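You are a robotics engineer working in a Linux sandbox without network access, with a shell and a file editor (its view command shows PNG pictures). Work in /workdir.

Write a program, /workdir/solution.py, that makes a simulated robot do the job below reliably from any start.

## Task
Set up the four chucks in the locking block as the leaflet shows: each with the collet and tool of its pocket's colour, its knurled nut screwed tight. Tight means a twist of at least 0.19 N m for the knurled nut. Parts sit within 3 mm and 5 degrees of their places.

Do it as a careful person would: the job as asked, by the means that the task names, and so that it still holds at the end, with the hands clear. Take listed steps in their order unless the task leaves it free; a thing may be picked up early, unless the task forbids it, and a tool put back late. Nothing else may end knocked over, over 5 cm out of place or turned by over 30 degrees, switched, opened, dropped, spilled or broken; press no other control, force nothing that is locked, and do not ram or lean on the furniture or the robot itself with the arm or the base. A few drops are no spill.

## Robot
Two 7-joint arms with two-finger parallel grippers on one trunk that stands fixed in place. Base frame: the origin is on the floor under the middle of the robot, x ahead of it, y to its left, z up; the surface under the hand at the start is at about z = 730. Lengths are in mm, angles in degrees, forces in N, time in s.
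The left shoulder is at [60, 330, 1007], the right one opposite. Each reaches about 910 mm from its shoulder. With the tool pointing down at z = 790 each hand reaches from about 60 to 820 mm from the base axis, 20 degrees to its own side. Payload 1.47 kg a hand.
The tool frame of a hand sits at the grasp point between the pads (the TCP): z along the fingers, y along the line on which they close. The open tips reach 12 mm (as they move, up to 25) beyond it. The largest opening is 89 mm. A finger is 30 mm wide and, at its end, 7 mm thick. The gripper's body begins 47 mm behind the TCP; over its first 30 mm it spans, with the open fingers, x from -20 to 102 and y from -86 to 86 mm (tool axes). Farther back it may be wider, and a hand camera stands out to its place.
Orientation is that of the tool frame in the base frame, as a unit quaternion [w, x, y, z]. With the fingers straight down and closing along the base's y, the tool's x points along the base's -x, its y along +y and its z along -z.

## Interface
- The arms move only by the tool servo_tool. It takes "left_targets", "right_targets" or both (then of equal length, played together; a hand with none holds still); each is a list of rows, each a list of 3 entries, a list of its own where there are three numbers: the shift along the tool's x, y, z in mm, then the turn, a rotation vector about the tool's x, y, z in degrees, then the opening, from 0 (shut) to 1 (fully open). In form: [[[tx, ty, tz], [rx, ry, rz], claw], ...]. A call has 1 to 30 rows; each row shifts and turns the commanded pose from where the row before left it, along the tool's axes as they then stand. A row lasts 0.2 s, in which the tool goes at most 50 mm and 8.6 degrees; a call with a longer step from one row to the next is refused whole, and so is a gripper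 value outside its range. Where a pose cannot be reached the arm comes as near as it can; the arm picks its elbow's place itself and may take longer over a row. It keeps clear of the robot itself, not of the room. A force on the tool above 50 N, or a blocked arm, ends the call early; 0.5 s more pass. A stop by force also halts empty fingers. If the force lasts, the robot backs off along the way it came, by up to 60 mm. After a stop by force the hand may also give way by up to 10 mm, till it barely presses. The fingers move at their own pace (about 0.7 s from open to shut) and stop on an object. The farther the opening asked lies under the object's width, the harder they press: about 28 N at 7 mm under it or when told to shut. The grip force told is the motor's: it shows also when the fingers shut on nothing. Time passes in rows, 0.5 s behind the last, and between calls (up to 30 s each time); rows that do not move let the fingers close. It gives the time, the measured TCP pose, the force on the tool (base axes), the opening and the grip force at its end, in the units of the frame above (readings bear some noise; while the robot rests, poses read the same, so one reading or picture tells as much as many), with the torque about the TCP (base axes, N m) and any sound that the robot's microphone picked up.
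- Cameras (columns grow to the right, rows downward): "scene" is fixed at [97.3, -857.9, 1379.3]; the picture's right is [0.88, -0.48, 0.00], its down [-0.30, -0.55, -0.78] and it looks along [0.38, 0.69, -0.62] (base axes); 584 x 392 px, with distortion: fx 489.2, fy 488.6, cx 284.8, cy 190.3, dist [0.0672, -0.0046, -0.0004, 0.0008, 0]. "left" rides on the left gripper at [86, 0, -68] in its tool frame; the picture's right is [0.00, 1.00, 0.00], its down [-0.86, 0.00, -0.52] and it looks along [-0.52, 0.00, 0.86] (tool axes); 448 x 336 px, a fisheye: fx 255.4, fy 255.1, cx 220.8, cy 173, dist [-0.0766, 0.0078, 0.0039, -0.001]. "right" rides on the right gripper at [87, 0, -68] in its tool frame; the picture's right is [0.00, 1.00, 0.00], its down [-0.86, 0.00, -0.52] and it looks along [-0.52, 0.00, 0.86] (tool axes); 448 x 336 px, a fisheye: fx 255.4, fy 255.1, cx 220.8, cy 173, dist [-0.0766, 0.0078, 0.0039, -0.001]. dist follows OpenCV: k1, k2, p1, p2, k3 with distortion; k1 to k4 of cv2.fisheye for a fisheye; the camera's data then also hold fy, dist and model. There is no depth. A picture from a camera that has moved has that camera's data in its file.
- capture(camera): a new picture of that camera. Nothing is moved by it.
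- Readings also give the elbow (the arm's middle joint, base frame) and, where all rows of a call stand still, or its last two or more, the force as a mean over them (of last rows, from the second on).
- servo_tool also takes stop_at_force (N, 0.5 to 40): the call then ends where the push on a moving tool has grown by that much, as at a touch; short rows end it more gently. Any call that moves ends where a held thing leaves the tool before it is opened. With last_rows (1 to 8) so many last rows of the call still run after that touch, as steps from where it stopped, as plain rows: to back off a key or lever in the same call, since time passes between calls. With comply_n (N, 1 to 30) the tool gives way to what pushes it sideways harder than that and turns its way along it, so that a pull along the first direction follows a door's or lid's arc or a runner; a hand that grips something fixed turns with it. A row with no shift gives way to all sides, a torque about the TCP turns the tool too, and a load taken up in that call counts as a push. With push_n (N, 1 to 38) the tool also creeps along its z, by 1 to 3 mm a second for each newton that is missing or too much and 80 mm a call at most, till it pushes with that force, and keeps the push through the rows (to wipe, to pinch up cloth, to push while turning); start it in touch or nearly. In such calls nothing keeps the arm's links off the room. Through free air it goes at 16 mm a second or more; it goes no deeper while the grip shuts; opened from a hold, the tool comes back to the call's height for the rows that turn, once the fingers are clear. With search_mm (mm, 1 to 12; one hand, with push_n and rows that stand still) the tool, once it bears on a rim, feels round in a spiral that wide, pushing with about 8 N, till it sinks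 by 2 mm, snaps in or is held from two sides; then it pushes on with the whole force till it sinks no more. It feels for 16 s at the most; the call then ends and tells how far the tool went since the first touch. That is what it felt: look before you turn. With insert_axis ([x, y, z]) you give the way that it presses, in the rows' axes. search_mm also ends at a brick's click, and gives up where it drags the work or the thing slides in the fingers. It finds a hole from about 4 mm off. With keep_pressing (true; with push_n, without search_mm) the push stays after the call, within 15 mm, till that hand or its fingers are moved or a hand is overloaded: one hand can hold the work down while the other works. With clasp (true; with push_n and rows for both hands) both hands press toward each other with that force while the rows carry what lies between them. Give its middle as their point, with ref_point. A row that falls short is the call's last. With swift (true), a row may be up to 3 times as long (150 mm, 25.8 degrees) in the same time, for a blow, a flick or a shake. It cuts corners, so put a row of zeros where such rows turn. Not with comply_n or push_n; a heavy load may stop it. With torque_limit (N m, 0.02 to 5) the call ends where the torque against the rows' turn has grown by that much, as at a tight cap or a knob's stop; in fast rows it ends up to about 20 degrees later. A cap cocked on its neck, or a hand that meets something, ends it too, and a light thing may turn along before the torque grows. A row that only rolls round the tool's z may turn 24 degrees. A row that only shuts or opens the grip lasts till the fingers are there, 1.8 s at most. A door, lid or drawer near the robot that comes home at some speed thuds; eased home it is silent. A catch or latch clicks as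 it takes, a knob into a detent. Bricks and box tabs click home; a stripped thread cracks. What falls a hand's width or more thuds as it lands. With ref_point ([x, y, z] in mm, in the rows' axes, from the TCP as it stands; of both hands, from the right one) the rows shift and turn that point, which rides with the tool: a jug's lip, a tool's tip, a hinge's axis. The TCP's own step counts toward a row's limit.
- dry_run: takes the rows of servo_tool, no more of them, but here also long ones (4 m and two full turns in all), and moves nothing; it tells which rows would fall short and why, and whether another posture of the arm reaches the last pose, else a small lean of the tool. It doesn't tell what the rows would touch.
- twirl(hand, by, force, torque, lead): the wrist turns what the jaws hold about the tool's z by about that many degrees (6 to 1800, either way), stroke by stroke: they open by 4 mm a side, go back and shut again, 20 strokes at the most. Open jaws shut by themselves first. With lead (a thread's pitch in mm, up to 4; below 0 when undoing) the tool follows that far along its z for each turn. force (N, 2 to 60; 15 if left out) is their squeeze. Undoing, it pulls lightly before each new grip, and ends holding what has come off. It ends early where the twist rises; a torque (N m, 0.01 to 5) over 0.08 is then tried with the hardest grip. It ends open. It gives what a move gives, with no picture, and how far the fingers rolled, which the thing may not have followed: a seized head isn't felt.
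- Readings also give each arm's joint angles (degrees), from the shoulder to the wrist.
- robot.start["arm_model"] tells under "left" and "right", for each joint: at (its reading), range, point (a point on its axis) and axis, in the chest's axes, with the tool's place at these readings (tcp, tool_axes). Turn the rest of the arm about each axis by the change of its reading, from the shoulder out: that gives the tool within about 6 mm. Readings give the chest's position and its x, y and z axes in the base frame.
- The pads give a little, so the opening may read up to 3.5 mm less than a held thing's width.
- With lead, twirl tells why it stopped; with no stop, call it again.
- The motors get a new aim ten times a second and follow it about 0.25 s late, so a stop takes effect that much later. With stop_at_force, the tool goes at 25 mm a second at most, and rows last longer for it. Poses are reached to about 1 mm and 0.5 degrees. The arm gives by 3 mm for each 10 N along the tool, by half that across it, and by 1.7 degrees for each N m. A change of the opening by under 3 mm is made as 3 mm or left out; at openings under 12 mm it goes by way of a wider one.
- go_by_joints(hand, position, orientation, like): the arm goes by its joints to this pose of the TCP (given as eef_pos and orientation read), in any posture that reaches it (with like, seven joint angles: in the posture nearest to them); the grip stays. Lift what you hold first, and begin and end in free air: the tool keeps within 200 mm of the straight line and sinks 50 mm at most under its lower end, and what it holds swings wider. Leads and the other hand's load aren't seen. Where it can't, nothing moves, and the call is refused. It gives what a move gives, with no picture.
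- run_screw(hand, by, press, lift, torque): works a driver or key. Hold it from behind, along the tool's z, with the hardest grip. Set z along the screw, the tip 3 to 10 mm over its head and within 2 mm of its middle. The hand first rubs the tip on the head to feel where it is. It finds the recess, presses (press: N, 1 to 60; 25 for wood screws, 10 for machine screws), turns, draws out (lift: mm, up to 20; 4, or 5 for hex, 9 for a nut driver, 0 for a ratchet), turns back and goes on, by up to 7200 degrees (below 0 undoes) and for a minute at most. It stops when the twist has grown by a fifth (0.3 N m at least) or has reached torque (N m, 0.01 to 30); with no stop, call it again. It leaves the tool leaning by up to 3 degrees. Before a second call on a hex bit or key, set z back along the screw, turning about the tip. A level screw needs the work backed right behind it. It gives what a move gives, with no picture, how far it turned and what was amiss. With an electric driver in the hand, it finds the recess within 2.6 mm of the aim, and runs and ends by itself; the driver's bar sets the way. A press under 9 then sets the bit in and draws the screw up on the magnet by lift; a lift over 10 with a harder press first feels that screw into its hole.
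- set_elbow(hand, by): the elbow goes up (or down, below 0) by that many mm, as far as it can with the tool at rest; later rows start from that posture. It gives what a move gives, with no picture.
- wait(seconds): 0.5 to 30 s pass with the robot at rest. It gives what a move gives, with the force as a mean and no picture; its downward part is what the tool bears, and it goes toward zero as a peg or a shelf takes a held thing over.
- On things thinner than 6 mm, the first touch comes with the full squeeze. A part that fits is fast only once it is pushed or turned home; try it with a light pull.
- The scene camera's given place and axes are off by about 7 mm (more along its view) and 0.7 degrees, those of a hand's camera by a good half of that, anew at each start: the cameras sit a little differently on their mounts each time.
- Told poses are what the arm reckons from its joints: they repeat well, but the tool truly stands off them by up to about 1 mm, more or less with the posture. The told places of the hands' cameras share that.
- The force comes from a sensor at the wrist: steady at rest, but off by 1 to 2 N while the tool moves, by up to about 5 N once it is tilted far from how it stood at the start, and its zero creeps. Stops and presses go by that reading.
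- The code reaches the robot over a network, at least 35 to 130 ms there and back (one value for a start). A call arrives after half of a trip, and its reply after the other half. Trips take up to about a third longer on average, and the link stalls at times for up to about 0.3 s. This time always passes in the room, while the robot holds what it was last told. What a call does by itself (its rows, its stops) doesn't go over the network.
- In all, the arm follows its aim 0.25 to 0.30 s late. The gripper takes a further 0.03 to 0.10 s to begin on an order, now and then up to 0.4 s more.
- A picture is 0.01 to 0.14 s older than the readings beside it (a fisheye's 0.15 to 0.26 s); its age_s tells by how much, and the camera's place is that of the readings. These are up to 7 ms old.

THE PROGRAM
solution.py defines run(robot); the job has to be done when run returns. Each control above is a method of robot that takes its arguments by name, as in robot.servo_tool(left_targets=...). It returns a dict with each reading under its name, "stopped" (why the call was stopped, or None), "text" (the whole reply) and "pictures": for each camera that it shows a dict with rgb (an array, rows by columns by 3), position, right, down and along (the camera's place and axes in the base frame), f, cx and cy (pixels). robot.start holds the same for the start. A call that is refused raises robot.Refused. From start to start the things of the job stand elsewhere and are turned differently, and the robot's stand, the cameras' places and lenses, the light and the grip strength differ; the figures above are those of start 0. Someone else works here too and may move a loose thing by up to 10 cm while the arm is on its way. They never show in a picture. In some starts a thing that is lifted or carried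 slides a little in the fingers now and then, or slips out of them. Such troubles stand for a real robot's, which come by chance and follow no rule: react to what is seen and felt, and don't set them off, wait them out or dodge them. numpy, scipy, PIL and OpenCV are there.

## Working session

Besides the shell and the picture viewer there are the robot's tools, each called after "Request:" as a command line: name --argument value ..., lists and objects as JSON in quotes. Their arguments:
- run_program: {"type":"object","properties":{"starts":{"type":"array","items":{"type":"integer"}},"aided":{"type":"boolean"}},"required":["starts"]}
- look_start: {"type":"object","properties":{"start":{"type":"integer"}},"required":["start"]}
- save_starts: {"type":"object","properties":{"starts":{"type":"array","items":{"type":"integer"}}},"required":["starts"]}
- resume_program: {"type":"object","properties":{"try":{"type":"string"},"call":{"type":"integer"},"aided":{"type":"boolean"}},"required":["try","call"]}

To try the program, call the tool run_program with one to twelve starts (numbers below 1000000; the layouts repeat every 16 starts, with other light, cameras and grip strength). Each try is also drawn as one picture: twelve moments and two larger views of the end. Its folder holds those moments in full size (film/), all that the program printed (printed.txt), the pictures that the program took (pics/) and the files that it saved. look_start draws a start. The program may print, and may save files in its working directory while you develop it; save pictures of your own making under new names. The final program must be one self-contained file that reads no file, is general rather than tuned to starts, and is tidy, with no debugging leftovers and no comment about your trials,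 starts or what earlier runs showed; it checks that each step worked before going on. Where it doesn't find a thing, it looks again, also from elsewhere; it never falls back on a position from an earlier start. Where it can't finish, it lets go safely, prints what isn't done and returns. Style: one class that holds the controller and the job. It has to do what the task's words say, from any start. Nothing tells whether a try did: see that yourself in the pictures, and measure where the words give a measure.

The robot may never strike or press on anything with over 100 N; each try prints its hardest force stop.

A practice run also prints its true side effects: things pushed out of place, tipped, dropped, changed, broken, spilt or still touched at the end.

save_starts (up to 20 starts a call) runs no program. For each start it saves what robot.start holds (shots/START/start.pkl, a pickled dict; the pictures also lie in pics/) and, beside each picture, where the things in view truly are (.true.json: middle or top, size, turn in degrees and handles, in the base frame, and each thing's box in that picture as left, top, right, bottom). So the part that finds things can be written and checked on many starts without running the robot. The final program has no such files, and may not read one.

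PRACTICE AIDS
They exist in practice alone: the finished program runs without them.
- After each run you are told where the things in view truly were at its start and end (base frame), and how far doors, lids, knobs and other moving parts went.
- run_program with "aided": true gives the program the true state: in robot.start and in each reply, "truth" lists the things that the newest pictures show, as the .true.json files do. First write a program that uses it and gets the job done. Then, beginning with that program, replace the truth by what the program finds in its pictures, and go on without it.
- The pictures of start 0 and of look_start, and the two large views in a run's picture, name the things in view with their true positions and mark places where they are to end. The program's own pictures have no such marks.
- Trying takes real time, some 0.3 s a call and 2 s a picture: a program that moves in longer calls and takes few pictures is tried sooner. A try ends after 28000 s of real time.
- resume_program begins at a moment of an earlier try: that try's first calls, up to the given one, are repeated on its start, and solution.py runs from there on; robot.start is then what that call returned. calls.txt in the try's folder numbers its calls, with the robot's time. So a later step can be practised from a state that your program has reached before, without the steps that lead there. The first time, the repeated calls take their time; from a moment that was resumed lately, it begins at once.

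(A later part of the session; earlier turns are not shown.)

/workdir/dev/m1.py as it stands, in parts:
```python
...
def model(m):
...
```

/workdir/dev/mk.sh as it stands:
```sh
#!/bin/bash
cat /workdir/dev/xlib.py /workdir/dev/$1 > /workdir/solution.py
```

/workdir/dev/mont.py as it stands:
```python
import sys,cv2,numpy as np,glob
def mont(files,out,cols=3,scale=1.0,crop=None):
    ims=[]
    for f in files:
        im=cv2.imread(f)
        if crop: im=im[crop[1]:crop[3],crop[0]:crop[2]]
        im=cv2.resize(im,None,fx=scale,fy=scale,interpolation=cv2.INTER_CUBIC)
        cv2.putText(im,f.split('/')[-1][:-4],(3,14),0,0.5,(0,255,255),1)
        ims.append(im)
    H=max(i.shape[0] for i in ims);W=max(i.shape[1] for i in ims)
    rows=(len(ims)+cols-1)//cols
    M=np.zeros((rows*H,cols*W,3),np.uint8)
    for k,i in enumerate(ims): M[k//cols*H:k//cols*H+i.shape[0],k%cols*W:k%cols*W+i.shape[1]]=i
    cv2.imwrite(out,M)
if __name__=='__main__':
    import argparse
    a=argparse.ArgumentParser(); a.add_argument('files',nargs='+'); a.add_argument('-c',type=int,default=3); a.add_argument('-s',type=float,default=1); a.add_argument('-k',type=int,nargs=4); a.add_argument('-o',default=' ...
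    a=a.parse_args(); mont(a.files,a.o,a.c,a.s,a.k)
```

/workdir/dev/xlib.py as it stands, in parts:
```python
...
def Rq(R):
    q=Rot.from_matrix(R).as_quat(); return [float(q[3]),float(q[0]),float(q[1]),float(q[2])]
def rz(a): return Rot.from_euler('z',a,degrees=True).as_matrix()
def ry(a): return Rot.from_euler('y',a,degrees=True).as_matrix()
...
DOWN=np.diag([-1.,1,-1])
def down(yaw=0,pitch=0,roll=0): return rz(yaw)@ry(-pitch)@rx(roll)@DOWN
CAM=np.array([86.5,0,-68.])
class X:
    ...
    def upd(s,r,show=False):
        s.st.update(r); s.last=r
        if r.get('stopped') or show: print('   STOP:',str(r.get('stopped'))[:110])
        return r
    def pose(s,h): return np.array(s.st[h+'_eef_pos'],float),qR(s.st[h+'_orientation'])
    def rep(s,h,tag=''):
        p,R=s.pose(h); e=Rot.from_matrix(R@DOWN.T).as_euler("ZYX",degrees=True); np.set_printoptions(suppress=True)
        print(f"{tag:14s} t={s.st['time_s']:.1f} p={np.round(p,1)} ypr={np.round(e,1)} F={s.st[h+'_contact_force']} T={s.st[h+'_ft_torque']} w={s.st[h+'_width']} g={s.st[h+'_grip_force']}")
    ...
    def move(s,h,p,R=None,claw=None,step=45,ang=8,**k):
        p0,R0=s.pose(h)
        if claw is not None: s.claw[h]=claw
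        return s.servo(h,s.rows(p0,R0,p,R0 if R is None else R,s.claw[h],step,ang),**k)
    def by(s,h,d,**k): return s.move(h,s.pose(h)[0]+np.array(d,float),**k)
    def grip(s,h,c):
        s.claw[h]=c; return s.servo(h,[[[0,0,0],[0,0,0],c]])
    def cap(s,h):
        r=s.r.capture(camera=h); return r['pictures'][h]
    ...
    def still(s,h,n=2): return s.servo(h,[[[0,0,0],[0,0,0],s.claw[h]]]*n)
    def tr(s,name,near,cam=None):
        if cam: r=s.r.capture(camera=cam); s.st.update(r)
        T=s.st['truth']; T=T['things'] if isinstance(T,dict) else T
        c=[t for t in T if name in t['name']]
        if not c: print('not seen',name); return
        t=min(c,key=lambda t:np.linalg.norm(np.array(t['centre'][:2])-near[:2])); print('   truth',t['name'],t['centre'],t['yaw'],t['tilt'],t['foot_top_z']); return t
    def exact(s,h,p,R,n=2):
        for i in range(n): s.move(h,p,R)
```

```bash
cd /workdir/runs/009*; head -8 printed.txt|cut -c1-170; python3 ../../dev/mont.py $(ls pics/*.png | tail -n 8) -c 4 -s 1
```

```text
   STOP: stopped in row 12 (right hand): the force on the tool changed by as much as was asked; the commanded pose now 
in             t=54.7 p=[489.8 -31.7 901.2] ypr=[179.9  -0.2   0.1] F=[0.1, 0.2, 0.4] T=[-0.09, 0.02, 0.0] w=8.0 g=27.8
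   truth reamer [490.0, -33.0, 865.0] 180.0 1 [818.0, 912.0]
   truth reamer [489.0, -33.0, 865.0] 180.0 0 [818.0, 912.0]
grip           t=66.2 p=[ 449.4 -269.9  772.7] ypr=[-44.7  -0.1   0. ] F=[0.0, 0.5, -0.3] T=[-0.07, 0.0, 0.0] w=0.0 g=22.7
   truth knurled nut [398.0, -267.0, 753.0] 128.0 0 [742.0, 764.0]
               t=68.3 p=[ 450.5 -269.8  963. ] ypr=[-44.7  -0.1   0.1] F=[0.2, 0.6, 0.2] T=[-0.1, 0.02, 0.0] w=0.0 g=22.7
   STOP: stopped in row 3 (right hand): the force on the tool changed by as much as was asked; the commanded pose now l
```

View /workdir/dev/t.png

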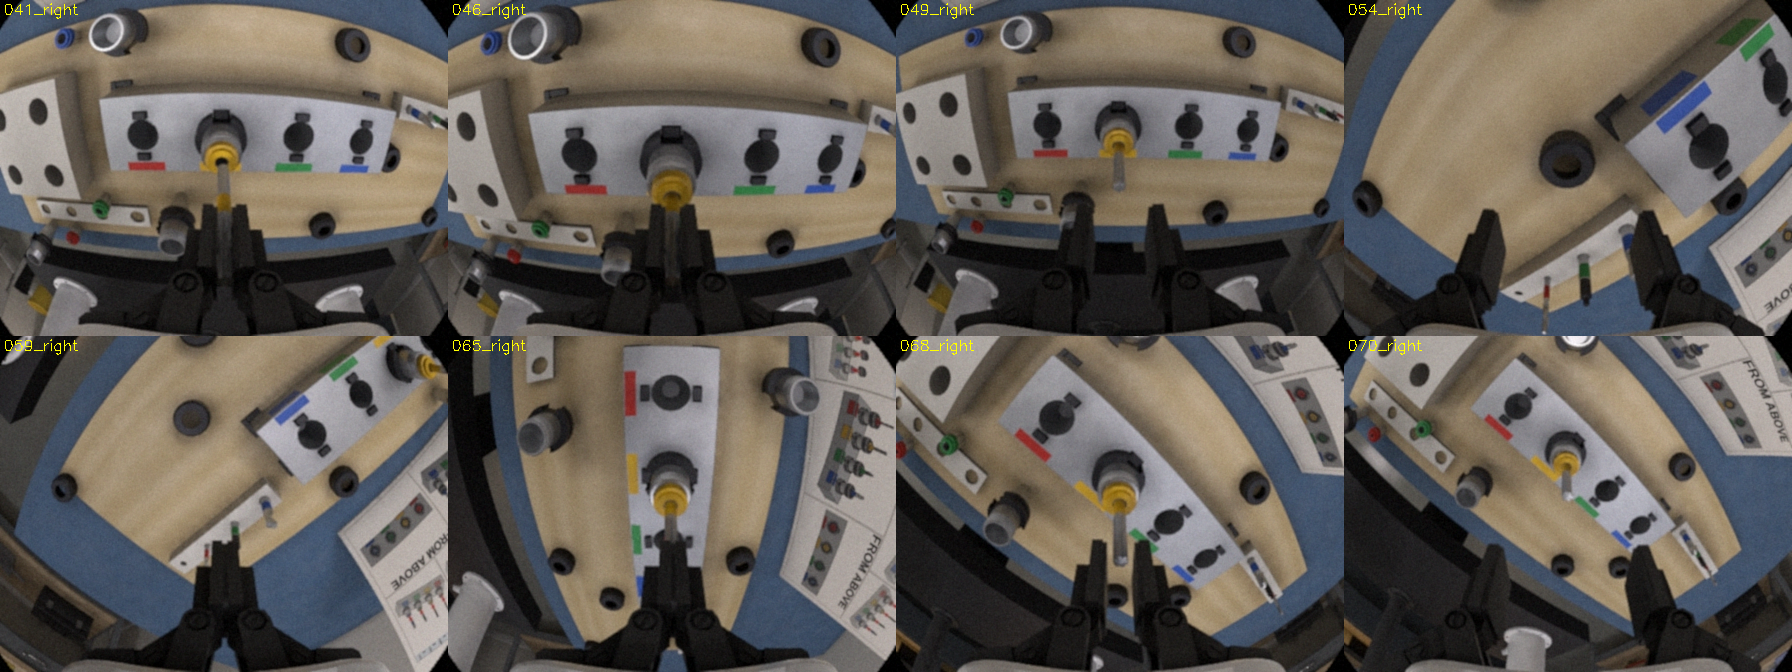

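```bash
cd /workdir
cat > dev/e7.py <<'E'
def ex(r): print('   ',[ (k,v) for k,v in r.items() if not k.startswith(('left','right','chest','text','truth','pict','time'))])
def run(robot):
    x=X(robot); h='right'; P=np.array([489.4,-31.8,0]); x.claw[h]=0.75
    x.move(h,[398,-267,950],down(-45),claw=0.75); x.exact(h,[398,-266.3,850],down(-45)); x.move(h,[398,-266.3,776],down(-45),step=20); x.grip(h,0); x.rep(h,'grip')
    x.by(h,[0,0,190],step=30); x.tr('nut',[398,-267],h); x.rep(h)
    x.move(h,P+[0,0,960],down(-90)); x.exact(h,P+[0,0,950],down(-90))
    x.move(h,P+[0,0,850],down(-90),stop_at_force=4,step=4); x.rep(h,'on'); x.tr('nut',P,h)
    for i in range(3):
        r=x.upd(robot.twirl(hand=h,by=1080,force=20,torque=0.3,lead=1.5)); x.rep(h,'twirl'); ex(r); x.tr('nut',P,h)
        if r['stopped']: break
    x.claw[h]=0.7
    x.by(h,[0,0,70]); x.tr('nut',P,h); x.tr('reamer',P); x.tr('yellow',P); x.tr('chuck',P)
E
dev/mk.sh e7.py; cat runs/009*/calls.txt | sed -n '1p;43,48p'
```

```text
1 2.8 s servo_tool
43 65.0 s servo_tool
44 66.2 s servo_tool
45 68.3 s servo_tool
46 68.4 s capture
47 70.3 s servo_tool
48 71.2 s servo_tool
```

Request:
resume_program --try "runs/009_start0" --call 46 --aided true

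```text
start 0: the program ran to its end; ended at 161 s after 16 calls; force stops 0; side effects: none; picture: runs/010_start0/film.png
truly, at the start (base frame, mm): collet chuck middle [378.0, 18.0, 788.0], turned -18.0 degrees; red collet middle [304.0, 209.0, 759.0], turned 66.0 degrees; twist drill middle [529.0, -375.0, 788.0], turned -90.0 degrees; collet chuck middle [306.0, 266.0, 788.0], turned 93.0 degrees; yellow collet middle [387.0, -202.0, 759.0], turned 56.0 degrees; reamer middle [529.0, -425.0, 789.0], turned -90.0 degrees; collet chuck middle [320.0, -81.0, 788.0], turned 142.0 degrees; green collet middle [373.0, 130.0, 759.0], turned -14.0 degrees; edge finder middle [529.0, -325.0, 781.0], turned -90.0 degrees; collet chuck middle [591.0, 55.0, 788.0], turned 125.0 degrees; blue collet middle [601.0, 140.0, 759.0], turned 23.0 degrees; spot drill middle [529.0, -275.0, 783.0], turned -90.0 degrees; knurled nut middle [330.0, -189.0, 753.0], turned 13.0 degrees; knurled nut middle [591.0, -179.0, 753.0], turned -54.0 degrees; knurled nut middle [321.0, -466.0, 753.0], turned -29.0 degrees; knurled nut middle [450.0, -269.0, 753.0], turned 124.0 degrees
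truly, at the end (base frame, mm): collet chuck middle [378.0, 18.0, 788.0], turned -18.0 degrees; red collet middle [304.0, 209.0, 759.0], turned 66.0 degrees; twist drill middle [529.0, -375.0, 788.0], turned -90.0 degrees; collet chuck middle [306.0, 266.0, 788.0], turned 93.0 degrees; yellow collet middle [490.0, -33.0, 835.0], turned -31.0 degrees; reamer middle [490.0, -33.0, 865.0], turned -22.0 degrees; collet chuck middle [489.0, -33.0, 794.0], turned 91.0 degrees; green collet middle [373.0, 130.0, 759.0], turned -14.0 degrees; edge finder middle [529.0, -325.0, 781.0], turned -90.0 degrees; collet chuck middle [591.0, 55.0, 788.0], turned 125.0 degrees; blue collet middle [601.0, 140.0, 759.0], turned 23.0 degrees; spot drill middle [529.0, -275.0, 783.0], turned -90.0 degrees; knurled nut middle [330.0, -189.0, 753.0], turned 13.0 degrees; knurled nut middle [591.0, -179.0, 753.0], turned -54.0 degrees; knurled nut middle [321.0, -466.0, 753.0], turned -29.0 degrees; knurled nut middle [489.0, -33.0, 841.0], turned 85.0 degrees
grip           t=75.1 p=[ 398.5 -266.6  776.2] ypr=[-45.2  -0.1   0.1] F=[0.0, 0.5, 0.3] T=[-0.06, 0.0, 0.0] w=41.6 g=27.3
   truth knurled nut [398.0, -267.0, 942.0] 128.0 0 [931.0, 953.0]
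               t=77.2 p=[ 398.1 -266.9  965.3] ypr=[-45.3  -0.1   0.1] F=[0.4, 0.4, -1.2] T=[-0.06, 0.06, 0.0] w=41.6 g=27.6
   STOP: stopped in row 22 (right hand): the force on the tool changed by as much as was asked; the commanded pose now 
on             t=86.2 p=[489.4 -31.5 869.2] ypr=[-90.1   0.2   0.1] F=[-0.3, 0.3, 0.4] T=[-0.06, 0.0, 0.01] w=41.6 g=27.5
   truth knurled nut [489.0, -33.0, 846.0] 83.0 0 [835.0, 857.0]
   STOP: the twist at the wrist rose to the torque asked for
twirl          t=159.4 p=[488.5 -31.7 866.2] ypr=[154.1   0.9  -0.2] F=[-0.1, 0.5, 0.2] T=[-0.06, -0.01, 0.0] w=62.8 g=0.1
    [('stopped', 'the twist at the wrist rose to the torque asked for'), ('fingers rolled', 1037.0), ('strokes', 8)]
   truth knurled nut [489.0, -33.0, 841.0] 85.0 0 [830.0, 852.0]
   truth knurled nut [489.0, -33.0, 841.0] 85.0 0 [830.0, 852.0]
   truth reamer [490.0, -33.0, 865.0] -22.0 0 [818.0, 912.0]
   truth yellow collet [490.0, -33.0, 835.0] -31.0 0 [818.0, 852.0]
   truth collet chuck [489.0, -33.0, 794.0] 91.0 0 [748.0, 840.0]
```

```bash
cd /workdir/runs/010*; python3 ../../dev/mont.py $(ls pics/*.png | tail -n 4) -c 4 -s 1; grep -n twirl calls.txt
```

```text
59:59 159.4 s twirl
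```

View /workdir/dev/t.png

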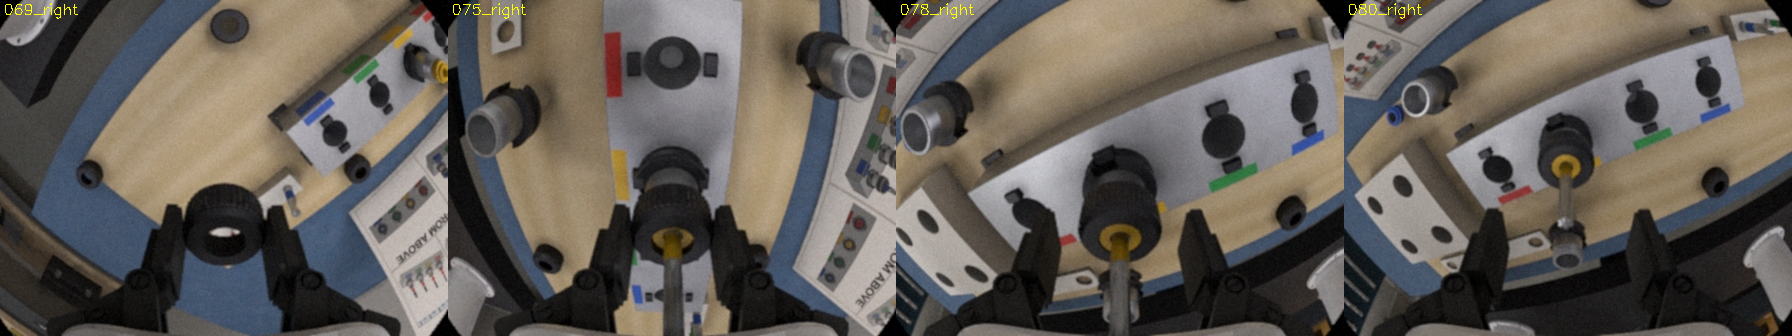

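```bash
cd /workdir
cat > dev/kin.py <<'E'
def fk(model,q):
    """q (...,7) deg -> points (...,8,3), axes (...,7,3), R (...,3,3) in chest frame"""
    q=np.asarray(q,float); sh=q.shape[:-1]
    R=np.broadcast_to(np.eye(3),sh+(3,3)); t=np.zeros(sh+(3,)); pts=[];ax=[]
    for i in range(7):
        a=np.array(model['axis'][i]); a=a/np.linalg.norm(a); c=np.array(model['point'][i])
        pts.append(R@c+t); ax.append(R@a)
        K=np.array([[0,-a[2],a[1]],[a[2],0,-a[0]],[-a[1],a[0],0]]); th=np.radians(q[...,i]-model['at'][i])[...,None,None]
        R=R@(np.eye(3)+np.sin(th)*K+(1-np.cos(th))*(K@K)); t=pts[-1]-R@c
    pts.append(R@np.array(model['tcp'])+t)
    return np.stack(pts,-2)+[0,0,1007],np.stack(ax,-2),R@np.array(model['tool_axes']).T
def ik(model,p,R,side,it=40):
    p=np.atleast_2d(p).astype(float); R=R.reshape(-1,3,3); n=len(p)
    az=np.degrees(np.arctan2(p[:,1]-side*330,p[:,0]-60))
    cam=R[:,:,0]; cy=np.degrees(np.arctan2(cam[:,1],cam[:,0]))
    q=np.tile([0,10,0,100,0,60,0.],(n,1)); q[:,0]=-side*az; q[:,6]=np.clip(side*((cy-az+180)%360-180),-160,160)
    lo,hi=np.array(model['range']).T
    for k in range(it):
        P,A,Q=fk(model,q)
        e=np.concatenate([(p-P[:,7])/300,Rot.from_matrix(R@Q.transpose(0,2,1)).as_rotvec()],1)
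        J=np.concatenate([np.cross(A,P[:,7:8]-P[:,:7])/300,A],2).transpose(0,2,1)
        Ji=J.transpose(0,2,1)@np.linalg.inv(J@J.transpose(0,2,1)+1e-3*np.eye(6))
        b=np.zeros((n,7)); b[:,2]=-np.radians(q[:,2])*0.5*(k<it-8)
        d=(Ji@(e-(J@b[...,None])[...,0])[...,None])[...,0]+b
        d*=np.minimum(1,0.4/np.abs(d).max(1,keepdims=True).clip(1e-9))
        q=np.clip(q+np.degrees(d),lo+3,hi-3)
    return q,np.linalg.norm(e,axis=1)*300
E
cat > dev/k1.py <<'E'
exec(open('/workdir/dev/xlib.py').read()); exec(open('/workdir/dev/kin.py').read())
np.set_printoptions(suppress=True,precision=1,linewidth=150)
d=pickle.load(open('/workdir/shots/0/start.pkl','rb')); M=d['arm_model']
P,A,R=fk(M['right'],[132.6, 56.3, -87.6, 138.2, 67.2, 34.1, 0.5]); print(P[7],'vs 443 -40.3 869.2')
P,A,R=fk(M['left'],[-24.2, 99.7, 112.2, 108.1, -90.4, 99.1, -7.5]); print(P[7],'vs 480.4 -30.4 894.4')
print(fk(M['right'],[0,0,0,90,0,90,0])[0])
for z in (780,840,950,1000):
  for pitch in (-30,-15,0,15,30,45,60,85):
    r=np.arange(100,1000,10.); p=np.stack([60+r,330+0*r,z+0*r],1)
    q,e=ik(M['left'],p,np.tile(down(180,-pitch),(len(r),1,1)),1)
    ok=r[(e<1)&(q[:,3]>15)]; print(f'z{z} p{pitch}: {ok.min():.0f}-{ok.max():.0f}',end='  ')
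  print()
E
python3 dev/k1.py
cat dev/kin.py > dev/e8.py; cat >> dev/e8.py <<'E'
def run(robot):
    x=X(robot); M=pickle.load(open('/workdir/shots/0/start.pkl','rb'))['arm_model'] if 'arm_model' not in robot.start else robot.start['arm_model']
    def gj(h,p,R):
        q,e=ik(M[h],np.array(p),R,1 if h=='left' else -1); t=x.st['time_s']; t0=time.time()
        try: r=x.upd(robot.go_by_joints(hand=h,position=[float(v) for v in p],orientation=Rq(R),like=q[0].tolist()))
        except robot.Refused as E: print('REFUSED',E); return
        print(h,p,'dt',round(x.st['time_s']-t,1),'real',round(time.time()-t0,1),'e',np.round(e,1),np.round(q[0]),x.st[h+'_joint angles'],np.round(x.pose(h)[0]-p,1))
    gj('left',[150,560,1000],down(240))
    h='right'; P=np.array([489.4,-31.8,0]); x.claw[h]=0.7
    x.move(h,P+[0,0,940],down(-180)); x.exact(h,P+[0,0,880],down(-180),1); x.move(h,P+[0,0,855],down(-180),stop_at_force=3,step=1); x.rep(h,'palm')
    x.by(h,[0,0,130]); x.rep(h); x.move(h,[400,-100,1000],down(-180),claw=0.3)
    gj(h,[400,-100,1000],down(-180)); x.still(h); x.rep(h); x.by(h,[0,0,-50]); print(x.st[h+'_joint angles'])
    gj(h,[400,-400,1000],down(-30))
    gj(h,[600,100,1000],down(-180,-30))
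    gj(h,[600,0,1000],down(-130,-80))
    gj(h,[300,-400,1000],down(-330))
    gj(h,[300,-400,1000],down(-30))
    gj(h,[150,-560,1000],down(-240))
    t0=time.time(); r=robot.dry_run(right_targets=[[[0,0,100],[0,0,0],1]]); print(time.time()-t0,list(r.keys()))
E
dev/mk.sh e8.py; tail -2 runs/010*/calls.txt
```

```text
[442.7 -39.8 869.1] vs 443 -40.3 869.2
[479.7 -30.7 894. ] vs 480.4 -30.4 894.4
[[  60.  -330.  1007. ]
 [  60.  -330.  1007. ]
 [  60.  -330.  1300. ]
 [ 112.5 -330.  1300. ]
 [ 455.  -330.  1377.5]
 [ 455.  -330.  1377.5]
 [ 531.  -330.1 1280.5]
 [ 531.2 -330.  1130.7]]
z780 p-30: 100-590  z780 p-15: 160-650  z780 p0: 230-720  z780 p15: 290-780  z780 p30: 330-830  z780 p45: 340-860  z780 p60: 390-870  z780 p85: 100-830  
z840 p-30: 100-580  z840 p-15: 130-650  z840 p0: 210-720  z840 p15: 280-780  z840 p30: 340-830  z840 p45: 370-870  z840 p60: 360-890  z840 p85: 100-860  
z950 p-30: 100-560  z950 p-15: 100-620  z950 p0: 100-690  z950 p15: 120-760  z950 p30: 280-820  z950 p45: 370-870  z950 p60: 410-900  z950 p85: 470-890  
z1000 p-30: 100-540  z1000 p-15: 100-600  z1000 p0: 100-680  z1000 p15: 100-750  z1000 p30: 160-810  z1000 p45: 330-860  z1000 p60: 400-890  z1000 p85: 390-890  
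61 160.6 s servo_tool
62 160.7 s capture
```

Request:
resume_program --try "runs/010_start0" --call 61 --aided true

```text
start 0: the program ran to its end; ended at 211 s after 16 calls; force stops 0; side effects: none; picture: runs/011_start0/film.png
truly, at the start (base frame, mm): collet chuck middle [378.0, 18.0, 788.0], turned -18.0 degrees; red collet middle [304.0, 209.0, 759.0], turned 66.0 degrees; twist drill middle [529.0, -375.0, 788.0], turned -90.0 degrees; collet chuck middle [306.0, 266.0, 788.0], turned 93.0 degrees; yellow collet middle [387.0, -202.0, 759.0], turned 56.0 degrees; reamer middle [529.0, -425.0, 789.0], turned -90.0 degrees; collet chuck middle [320.0, -81.0, 788.0], turned 142.0 degrees; green collet middle [373.0, 130.0, 759.0], turned -14.0 degrees; edge finder middle [529.0, -325.0, 781.0], turned -90.0 degrees; collet chuck middle [591.0, 55.0, 788.0], turned 125.0 degrees; blue collet middle [601.0, 140.0, 759.0], turned 23.0 degrees; spot drill middle [529.0, -275.0, 783.0], turned -90.0 degrees; knurled nut middle [330.0, -189.0, 753.0], turned 13.0 degrees; knurled nut middle [591.0, -179.0, 753.0], turned -54.0 degrees; knurled nut middle [321.0, -466.0, 753.0], turned -29.0 degrees; knurled nut middle [450.0, -269.0, 753.0], turned 124.0 degrees
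truly, at the end (base frame, mm): collet chuck middle [378.0, 18.0, 788.0], turned -18.0 degrees; red collet middle [304.0, 209.0, 759.0], turned 66.0 degrees; twist drill middle [529.0, -375.0, 788.0], turned -90.0 degrees; collet chuck middle [306.0, 266.0, 788.0], turned 93.0 degrees; yellow collet middle [490.0, -33.0, 835.0], turned -31.0 degrees; reamer middle [490.0, -33.0, 865.0], turned -22.0 degrees; collet chuck middle [489.0, -33.0, 794.0], turned 91.0 degrees; green collet middle [373.0, 130.0, 759.0], turned -14.0 degrees; edge finder middle [529.0, -325.0, 781.0], turned -90.0 degrees; collet chuck middle [591.0, 55.0, 788.0], turned 125.0 degrees; blue collet middle [601.0, 140.0, 759.0], turned 23.0 degrees; spot drill middle [529.0, -275.0, 783.0], turned -90.0 degrees; knurled nut middle [330.0, -189.0, 753.0], turned 13.0 degrees; knurled nut middle [591.0, -179.0, 753.0], turned -54.0 degrees; knurled nut middle [321.0, -466.0, 753.0], turned -29.0 degrees; knurled nut middle [489.0, -33.0, 841.0], turned 85.0 degrees
left [150, 560, 1000] dt 4.7 real 1.3 e [0.] [-69. -47.  -0. 150.  -0.  78.  -9.] [-69.4, -47.4, 0.3, 149.6, 0.5, 77.9, -9.2] [-0.4  0.   0.4]
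   STOP: stopped in row 18 (right hand): the force on the tool changed by as much as was asked; the commanded pose now 
palm           t=172.2 p=[490.5 -31.4 866. ] ypr=[-180.     0.3    0.1] F=[-0.2, 0.0, 1.0] T=[-0.01, -0.02, 0.0] w=62.8 g=0.1
               t=173.5 p=[490.7 -31.9 995.3] ypr=[179.9   0.2   0.2] F=[0.3, 0.7, -0.2] T=[-0.1, 0.04, -0.01] w=62.8 g=0.0
right [400, -100, 1000] dt 1.3 real 0.4 e [0.] [ 34. -12.   0. 125.   0.  68.  34.] [32.7, -12.4, 1.1, 124.5, 0.5, 67.9, 33.8] [0.2 0.  0.3]
               t=177.3 p=[ 400.3 -100.1 1000.5] ypr=[179.8  -0.1  -0.2] F=[0.2, 0.5, 0.2] T=[-0.07, 0.02, -0.01] w=26.9 g=0.1
[32.5, -10.1, 1.4, 130.7, 0.5, 59.5, 33.7]
right [400, -400, 1000] dt 4.8 real 1.2 e [0.] [ -12.  -25.    0.  136.    0.   69. -162.] [-10.2, -25.1, -1.3, 135.7, -0.4, 69.4, -161.1] [0.2 0.3 0. ]
right [600, 100, 1000] dt 5.3 real 1.3 e [0.] [ 44.  27.  -0.  84. -27.  50.  58.] [45.7, 27.3, -2.5, 83.8, -25.8, 49.5, 57.3] [-0.1 -0.3 -0.3]
right [600, 0, 1000] dt 5.0 real 1.3 e [0.] [  26.   10.   -0.  123.  140.   39. -152.] [27.4, 9.8, -1.7, 123.4, 140.6, 39.5, -151.8] [ 0.1 -0.  -0.3]
right [300, -400, 1000] dt 6.4 real 1.9 e [0.] [-16. -47.   0. 149.   0.  77. 134.] [-17.4, -46.8, 0.8, 149.4, 0.6, 77.3, 133.3] [-0.5 -0.5 -0.2]
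right [300, -400, 1000] dt 6.7 real 2.0 e [0.] [ -16.  -47.   -0.  149.    0.   77. -166.] [-13.2, -46.7, -2.3, 149.4, -1.6, 77.3, -164.4] [ 0.3  0.1 -0.2]
right [150, -560, 1000] dt 4.0 real 1.1 e [0.] [-69. -47.  -0. 150.   0.  78.  -9.] [-70.4, -47.6, 1.4, 149.7, 1.0, 77.8, -9.7] [0.1 0.5 0.8]
0.3406832218170166 ['stopped', 'text', 'every row is in reach', 'truth', 'pictures']
```

```bash
cd /workdir
cat dev/kin.py > dev/e9.py; cat >> dev/e9.py <<'E'
def run(robot):
    x=X(robot); M=robot.start['arm_model']
    T=robot.start['truth']; T=T['things'] if isinstance(T,dict) else T
    c=[t for t in T if t['name']=='edge finder'][0]['centre']; B=np.array([c[0]-40,c[1]+255,797.])
    def gj(h,p,R):
        q,e=ik(M[h],np.array(p),R,1 if h=='left' else -1)
        if e[0]>1 or q[0,3]<15: print('far',h,p); return False
        try: x.upd(robot.go_by_joints(hand=h,position=[float(v) for v in p],orientation=Rq(R),like=q[0].tolist()))
        except robot.Refused as E: print('REFUSED',E); return False
        return True
    def look(h,pt,d,turn,out):
        s=1 if h=='left' else -1
        az=np.degrees(np.arctan2(pt[1]-330*s,pt[0]-60))
        R=rz(az)@ry(-out)@rz(180+s*turn)@DOWN
        p=np.array(pt)-(R@[-0.52,0,0.857])*d-R@CAM
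        if gj(h,p,R): robot.wait(seconds=0.5); x.cap(h)
    x.claw={'left':0,'right':0}
    robot.servo_tool(left_targets=[[[0,0,0],[0,0,0],0]],right_targets=[[[0,0,0],[0,0,0],0]])
    gj('left',[150,560,1000],down(240))
    for h,s in (('right',-1),('left',1)):
        for dx,dy in ((-120,330),(70,330),(70,110),(-120,110)):
            look(h,[B[0]+dx,B[1]+s*dy,730],330,0,30)
        for turn,out in ((0,5),(80,15),(155,10),(-80,15),(-155,10)):
            look(h,B+[0,s*75,0],230,turn,out)
        gj(h,[150,560*s,1000],down(240*s))
E
dev/mk.sh e9.py
```

```text
(no output)
```

Request:
run_program --starts '[1,2,3,4]' --aided true

```text
start 1: the program ran to its end; ended at 83 s after 58 calls; force stops 0; side effects: none; picture: runs/012_start1/film.png
truly, at the start (base frame, mm): collet chuck middle [380.0, 328.0, 788.0], turned 146.0 degrees; red collet middle [400.0, -43.0, 759.0], turned -76.0 degrees; twist drill middle [579.0, -375.0, 788.0], turned -90.0 degrees; collet chuck middle [338.0, 50.0, 776.0], turned -127.0 degrees; yellow collet middle [420.0, 34.0, 759.0], turned -99.0 degrees; reamer middle [579.0, -425.0, 789.0], turned -90.0 degrees; collet chuck middle [609.0, 376.0, 753.0], turned 179.0 degrees; green collet middle [617.0, 49.0, 759.0], turned -88.0 degrees; edge finder middle [579.0, -325.0, 781.0], turned -90.0 degrees; collet chuck middle [450.0, -125.0, 788.0], turned 31.0 degrees; blue collet middle [635.0, 129.0, 759.0], turned -36.0 degrees; spot drill middle [579.0, -275.0, 783.0], turned -90.0 degrees; knurled nut middle [531.0, -296.0, 753.0], turned -103.0 degrees; knurled nut middle [677.0, -355.0, 750.0], turned -106.0 degrees; knurled nut middle [383.0, -427.0, 753.0], turned -117.0 degrees; knurled nut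 middle [535.0, -409.0, 753.0], turned -158.0 degrees
truly, at the end (base frame, mm): collet chuck middle [380.0, 328.0, 788.0], turned 146.0 degrees; red collet middle [400.0, -43.0, 759.0], turned -76.0 degrees; twist drill middle [579.0, -375.0, 788.0], turned -90.0 degrees; collet chuck middle [338.0, 50.0, 776.0], turned -127.0 degrees; yellow collet middle [420.0, 34.0, 759.0], turned -99.0 degrees; reamer middle [579.0, -425.0, 789.0], turned -90.0 degrees; collet chuck middle [609.0, 376.0, 753.0], turned 179.0 degrees; green collet middle [617.0, 49.0, 759.0], turned -88.0 degrees; edge finder middle [579.0, -325.0, 781.0], turned -90.0 degrees; collet chuck middle [450.0, -125.0, 788.0], turned 31.0 degrees; blue collet middle [635.0, 129.0, 759.0], turned -36.0 degrees; spot drill middle [579.0, -275.0, 783.0], turned -90.0 degrees; knurled nut middle [531.0, -296.0, 753.0], turned -103.0 degrees; knurled nut middle [677.0, -355.0, 750.0], turned -106.0 degrees; knurled nut middle [383.0, -427.0, 753.0], turned -117.0 degrees; knurled nut middle [535.0, -409.0, 753.0], turned -158.0 degrees

start 2: the program ran to its end; ended at 79 s after 58 calls; force stops 0; side effects: none; picture: runs/012_start2/film.png
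truly, at the start (base frame, mm): collet chuck middle [373.0, 394.0, 776.0], turned 22.0 degrees; red collet middle [287.0, 385.0, 747.0], turned -128.0 degrees; twist drill middle [529.0, -325.0, 788.0], turned -90.0 degrees; collet chuck middle [423.0, 430.0, 751.0], turned 45.0 degrees; yellow collet middle [286.0, 260.0, 747.0], turned -25.0 degrees; reamer middle [529.0, -375.0, 789.0], turned -90.0 degrees; collet chuck middle [581.0, 122.0, 788.0], turned 179.0 degrees; green collet middle [329.0, 12.0, 759.0], turned -137.0 degrees; edge finder middle [529.0, -275.0, 781.0], turned -90.0 degrees; collet chuck middle [608.0, 351.0, 788.0], turned 123.0 degrees; blue collet middle [315.0, 174.0, 759.0], turned -73.0 degrees; spot drill middle [529.0, -225.0, 783.0], turned -90.0 degrees; knurled nut middle [419.0, -336.0, 753.0], turned 12.0 degrees; knurled nut middle [288.0, -65.0, 749.0], turned 127.0 degrees; knurled nut middle [401.0, -68.0, 753.0], turned 15.0 degrees; knurled nut middle [584.0, -261.0, 753.0], turned -174.0 degrees
truly, at the end (base frame, mm): collet chuck middle [373.0, 394.0, 776.0], turned 22.0 degrees; red collet middle [287.0, 385.0, 747.0], turned -128.0 degrees; twist drill middle [529.0, -325.0, 788.0], turned -90.0 degrees; collet chuck middle [423.0, 430.0, 751.0], turned 45.0 degrees; yellow collet middle [286.0, 260.0, 747.0], turned -25.0 degrees; reamer middle [529.0, -375.0, 789.0], turned -90.0 degrees; collet chuck middle [581.0, 122.0, 788.0], turned 179.0 degrees; green collet middle [329.0, 12.0, 759.0], turned -137.0 degrees; edge finder middle [529.0, -275.0, 781.0], turned -90.0 degrees; collet chuck middle [608.0, 351.0, 788.0], turned 123.0 degrees; blue collet middle [315.0, 174.0, 759.0], turned -73.0 degrees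; spot drill middle [529.0, -225.0, 783.0], turned -90.0 degrees; knurled nut middle [419.0, -336.0, 753.0], turned 12.0 degrees; knurled nut middle [288.0, -65.0, 749.0], turned 127.0 degrees; knurled nut middle [401.0, -68.0, 753.0], turned 15.0 degrees; knurled nut middle [584.0, -261.0, 753.0], turned -174.0 degrees

start 3: the program ran to its end; ended at 78 s after 58 calls; force stops 0; side effects: none; picture: runs/012_start3/film.png
truly, at the start (base frame, mm): collet chuck middle [675.0, -43.0, 788.0], turned -162.0 degrees; red collet middle [458.0, -132.0, 759.0], turned -99.0 degrees; twist drill middle [629.0, -425.0, 788.0], turned -90.0 degrees; collet chuck middle [428.0, 271.0, 788.0], turned 154.0 degrees; yellow collet middle [419.0, -21.0, 759.0], turned -90.0 degrees; reamer middle [629.0, -475.0, 789.0], turned -90.0 degrees; collet chuck middle [539.0, 125.0, 791.0], turned -90.0 degrees; green collet middle [686.0, 118.0, 759.0], turned 15.0 degrees; edge finder middle [629.0, -375.0, 781.0], turned -90.0 degrees; collet chuck middle [610.0, 62.0, 786.0], turned 180.0 degrees; blue collet middle [715.0, 20.0, 759.0], turned 84.0 degrees; spot drill middle [629.0, -325.0, 783.0], turned -90.0 degrees; knurled nut middle [684.0, -165.0, 753.0], turned -53.0 degrees; knurled nut middle [387.0, -140.0, 749.0], turned 80.0 degrees; knurled nut middle [442.0, -508.0, 753.0], turned 61.0 degrees; knurled nut middle [440.0, -227.0, 753.0], turned 113.0 degrees
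truly, at the end (base frame, mm): collet chuck middle [675.0, -43.0, 788.0], turned -162.0 degrees; red collet middle [458.0, -132.0, 759.0], turned -99.0 degrees; twist drill middle [629.0, -425.0, 788.0], turned -90.0 degrees; collet chuck middle [428.0, 271.0, 788.0], turned 154.0 degrees; yellow collet middle [419.0, -21.0, 759.0], turned -90.0 degrees; reamer middle [629.0, -475.0, 789.0], turned -90.0 degrees; collet chuck middle [539.0, 125.0, 791.0], turned -90.0 degrees; green collet middle [686.0, 118.0, 759.0], turned 15.0 degrees; edge finder middle [629.0, -375.0, 781.0], turned -90.0 degrees; collet chuck middle [610.0, 62.0, 786.0], turned 180.0 degrees; blue collet middle [715.0, 20.0, 759.0], turned 84.0 degrees; spot drill middle [629.0, -325.0, 783.0], turned -90.0 degrees; knurled nut middle [684.0, -165.0, 753.0], turned -53.0 degrees; knurled nut middle [387.0, -140.0, 749.0], turned 80.0 degrees; knurled nut middle [442.0, -508.0, 753.0], turned 61.0 degrees; knurled nut middle [440.0, -227.0, 753.0], turned 113.0 degrees

start 4: the program ran to its end; ended at 79 s after 58 calls; force stops 0; side effects: none; picture: runs/012_start4/film.png
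truly, at the start (base frame, mm): collet chuck middle [591.0, 85.0, 788.0], turned 148.0 degrees; red collet middle [377.0, 228.0, 759.0], turned 158.0 degrees; twist drill middle [529.0, -275.0, 788.0], turned -90.0 degrees; collet chuck middle [518.0, 429.0, 788.0], turned 146.0 degrees; yellow collet middle [404.0, 418.0, 759.0], turned -153.0 degrees; reamer middle [529.0, -325.0, 789.0], turned -90.0 degrees; collet chuck middle [587.0, 186.0, 788.0], turned 154.0 degrees; green collet middle [350.0, 73.0, 759.0], turned -87.0 degrees; edge finder middle [529.0, -225.0, 781.0], turned -90.0 degrees; collet chuck middle [664.0, 417.0, 752.0], turned 92.0 degrees; blue collet middle [302.0, 324.0, 759.0], turned -13.0 degrees; spot drill middle [529.0, -175.0, 783.0], turned -90.0 degrees; knurled nut middle [368.0, -100.0, 753.0], turned -112.0 degrees; knurled nut middle [439.0, -173.0, 753.0], turned -105.0 degrees; knurled nut middle [340.0, -11.0, 753.0], turned -29.0 degrees; knurled nut middle [595.0, -345.0, 753.0], turned 150.0 degrees
truly, at the end (base frame, mm): collet chuck middle [591.0, 85.0, 788.0], turned 148.0 degrees; red collet middle [377.0, 228.0, 759.0], turned 158.0 degrees; twist drill middle [529.0, -275.0, 788.0], turned -90.0 degrees; collet chuck middle [518.0, 429.0, 788.0], turned 146.0 degrees; yellow collet middle [404.0, 418.0, 759.0], turned -153.0 degrees; reamer middle [529.0, -325.0, 789.0], turned -90.0 degrees; collet chuck middle [587.0, 186.0, 788.0], turned 154.0 degrees; green collet middle [350.0, 73.0, 759.0], turned -87.0 degrees; edge finder middle [529.0, -225.0, 781.0], turned -90.0 degrees; collet chuck middle [664.0, 417.0, 752.0], turned 92.0 degrees; blue collet middle [302.0, 324.0, 759.0], turned -13.0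 degrees; spot drill middle [529.0, -175.0, 783.0], turned -90.0 degrees; knurled nut middle [368.0, -100.0, 753.0], turned -112.0 degrees; knurled nut middle [439.0, -173.0, 753.0], turned -105.0 degrees; knurled nut middle [340.0, -11.0, 753.0], turned -29.0 degrees; knurled nut middle [595.0, -345.0, 753.0], turned 150.0 degrees
```

```bash
cd /workdir/runs; ls; cat 01[2-5]*/printed.txt; cd 014*; python3 ../../dev/mont.py $(ls pics/*.png | tail -n +4) -c 5 -s 0.85
```

```text
002_start1
003_start0
004_start0
005_start0
006_start0
007_start0
008_start0
009_start0
010_start0
011_start0
012_start1
012_start2
012_start3
012_start4bash: cd: 014*: No such file or directory
ls: cannot access 'pics/*.png': No such file or directory
python3.13: can't open file '/workdir/runs/../../dev/mont.py': [Errno 2] No such file or directory
```

View /workdir/dev/t.png

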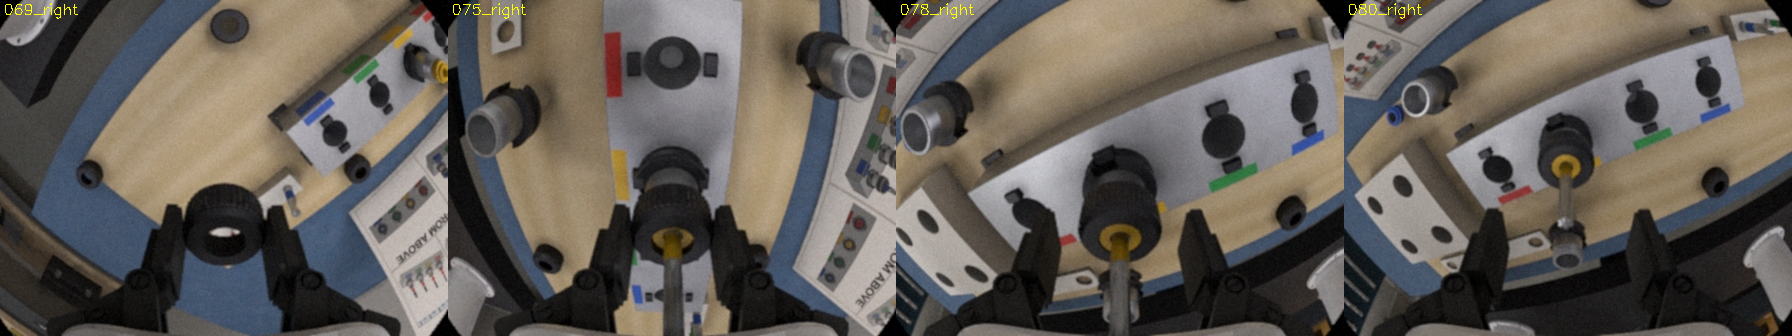

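```bash
cd /workdir/runs/012_start3; python3 ../../dev/mont.py $(ls pics/*.png | tail -n +4) -c 5 -s 0.85
```

```text
(no output)
```

View /workdir/dev/t.png

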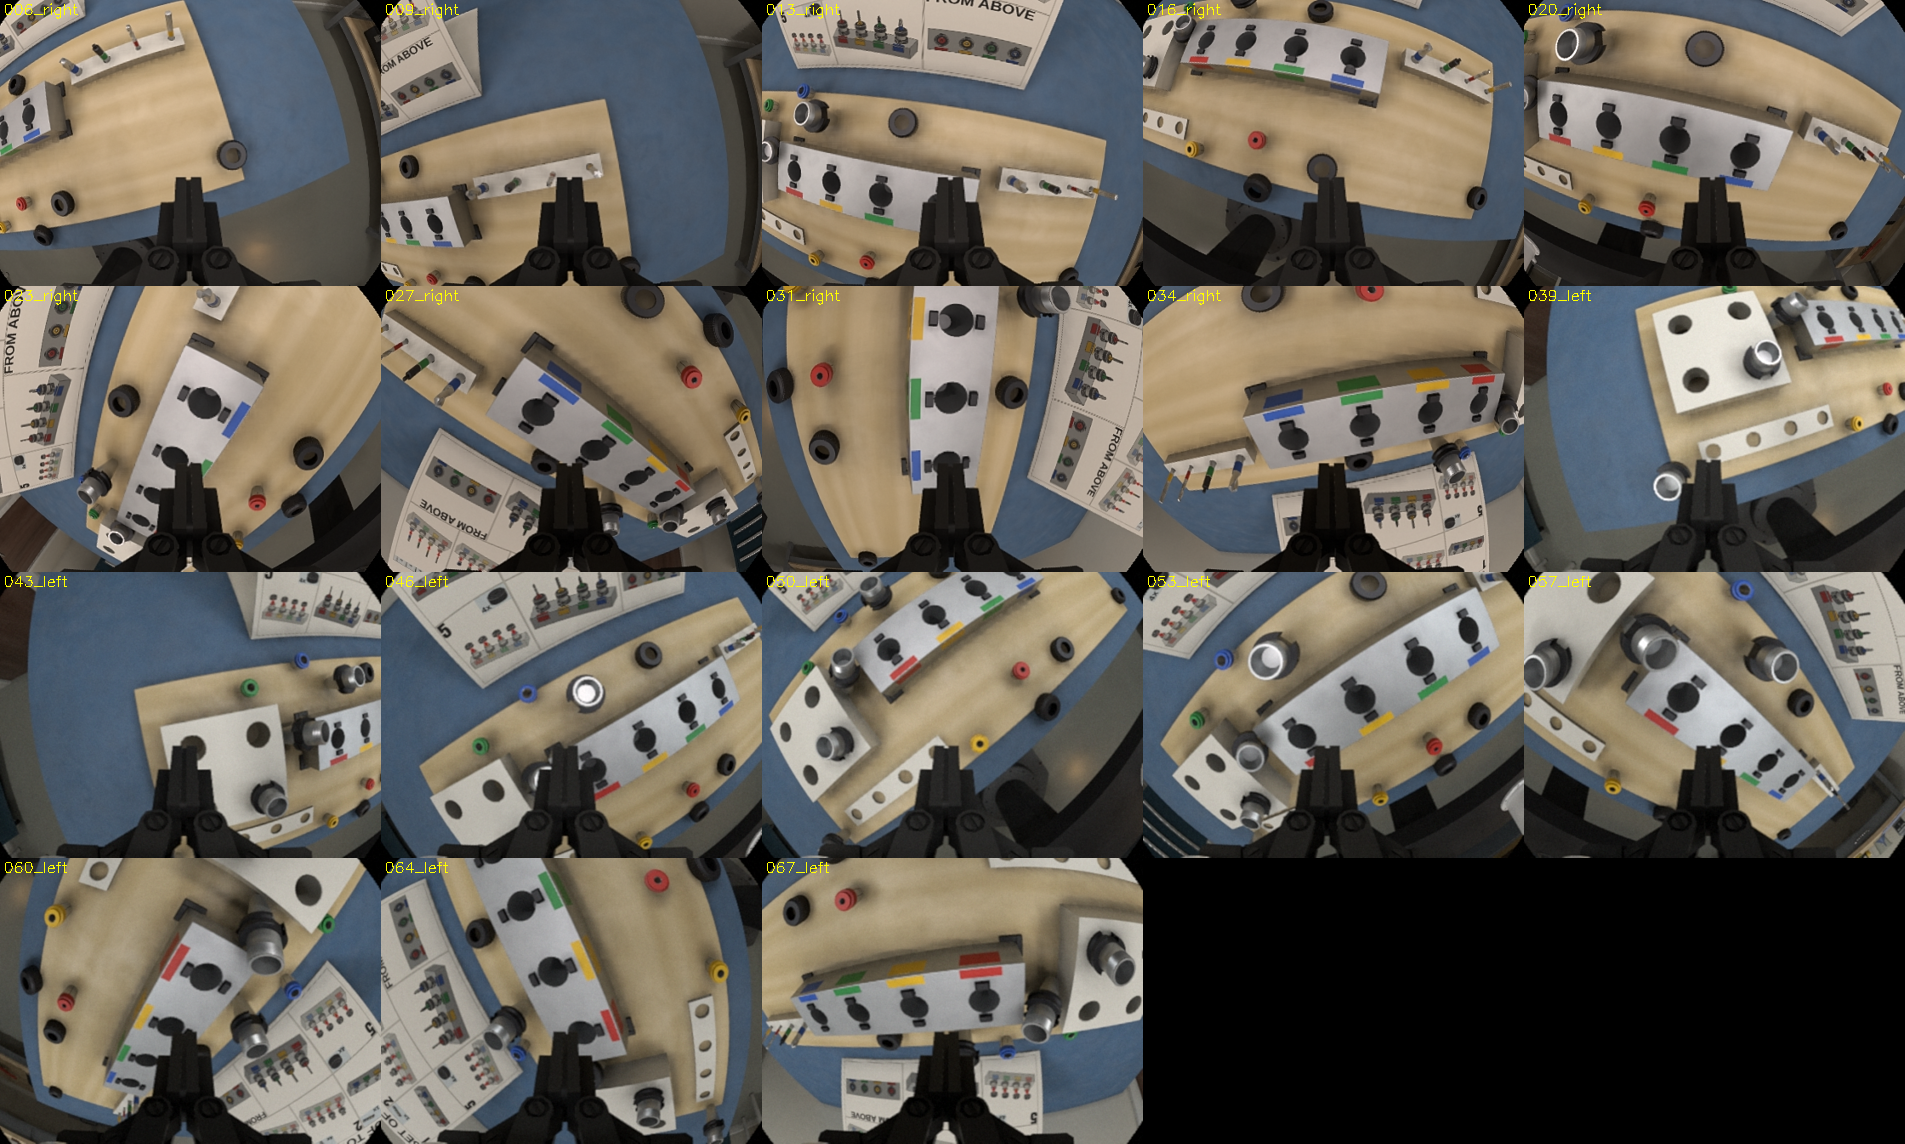

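```bash
cd /workdir; sed -i "/robot.servo_tool(left_targets=\[\[\[0,0,0\],\[0,0,0\],0\]\]/d" dev/e9.py; dev/mk.sh e9.py
```

```text
(no output)
```

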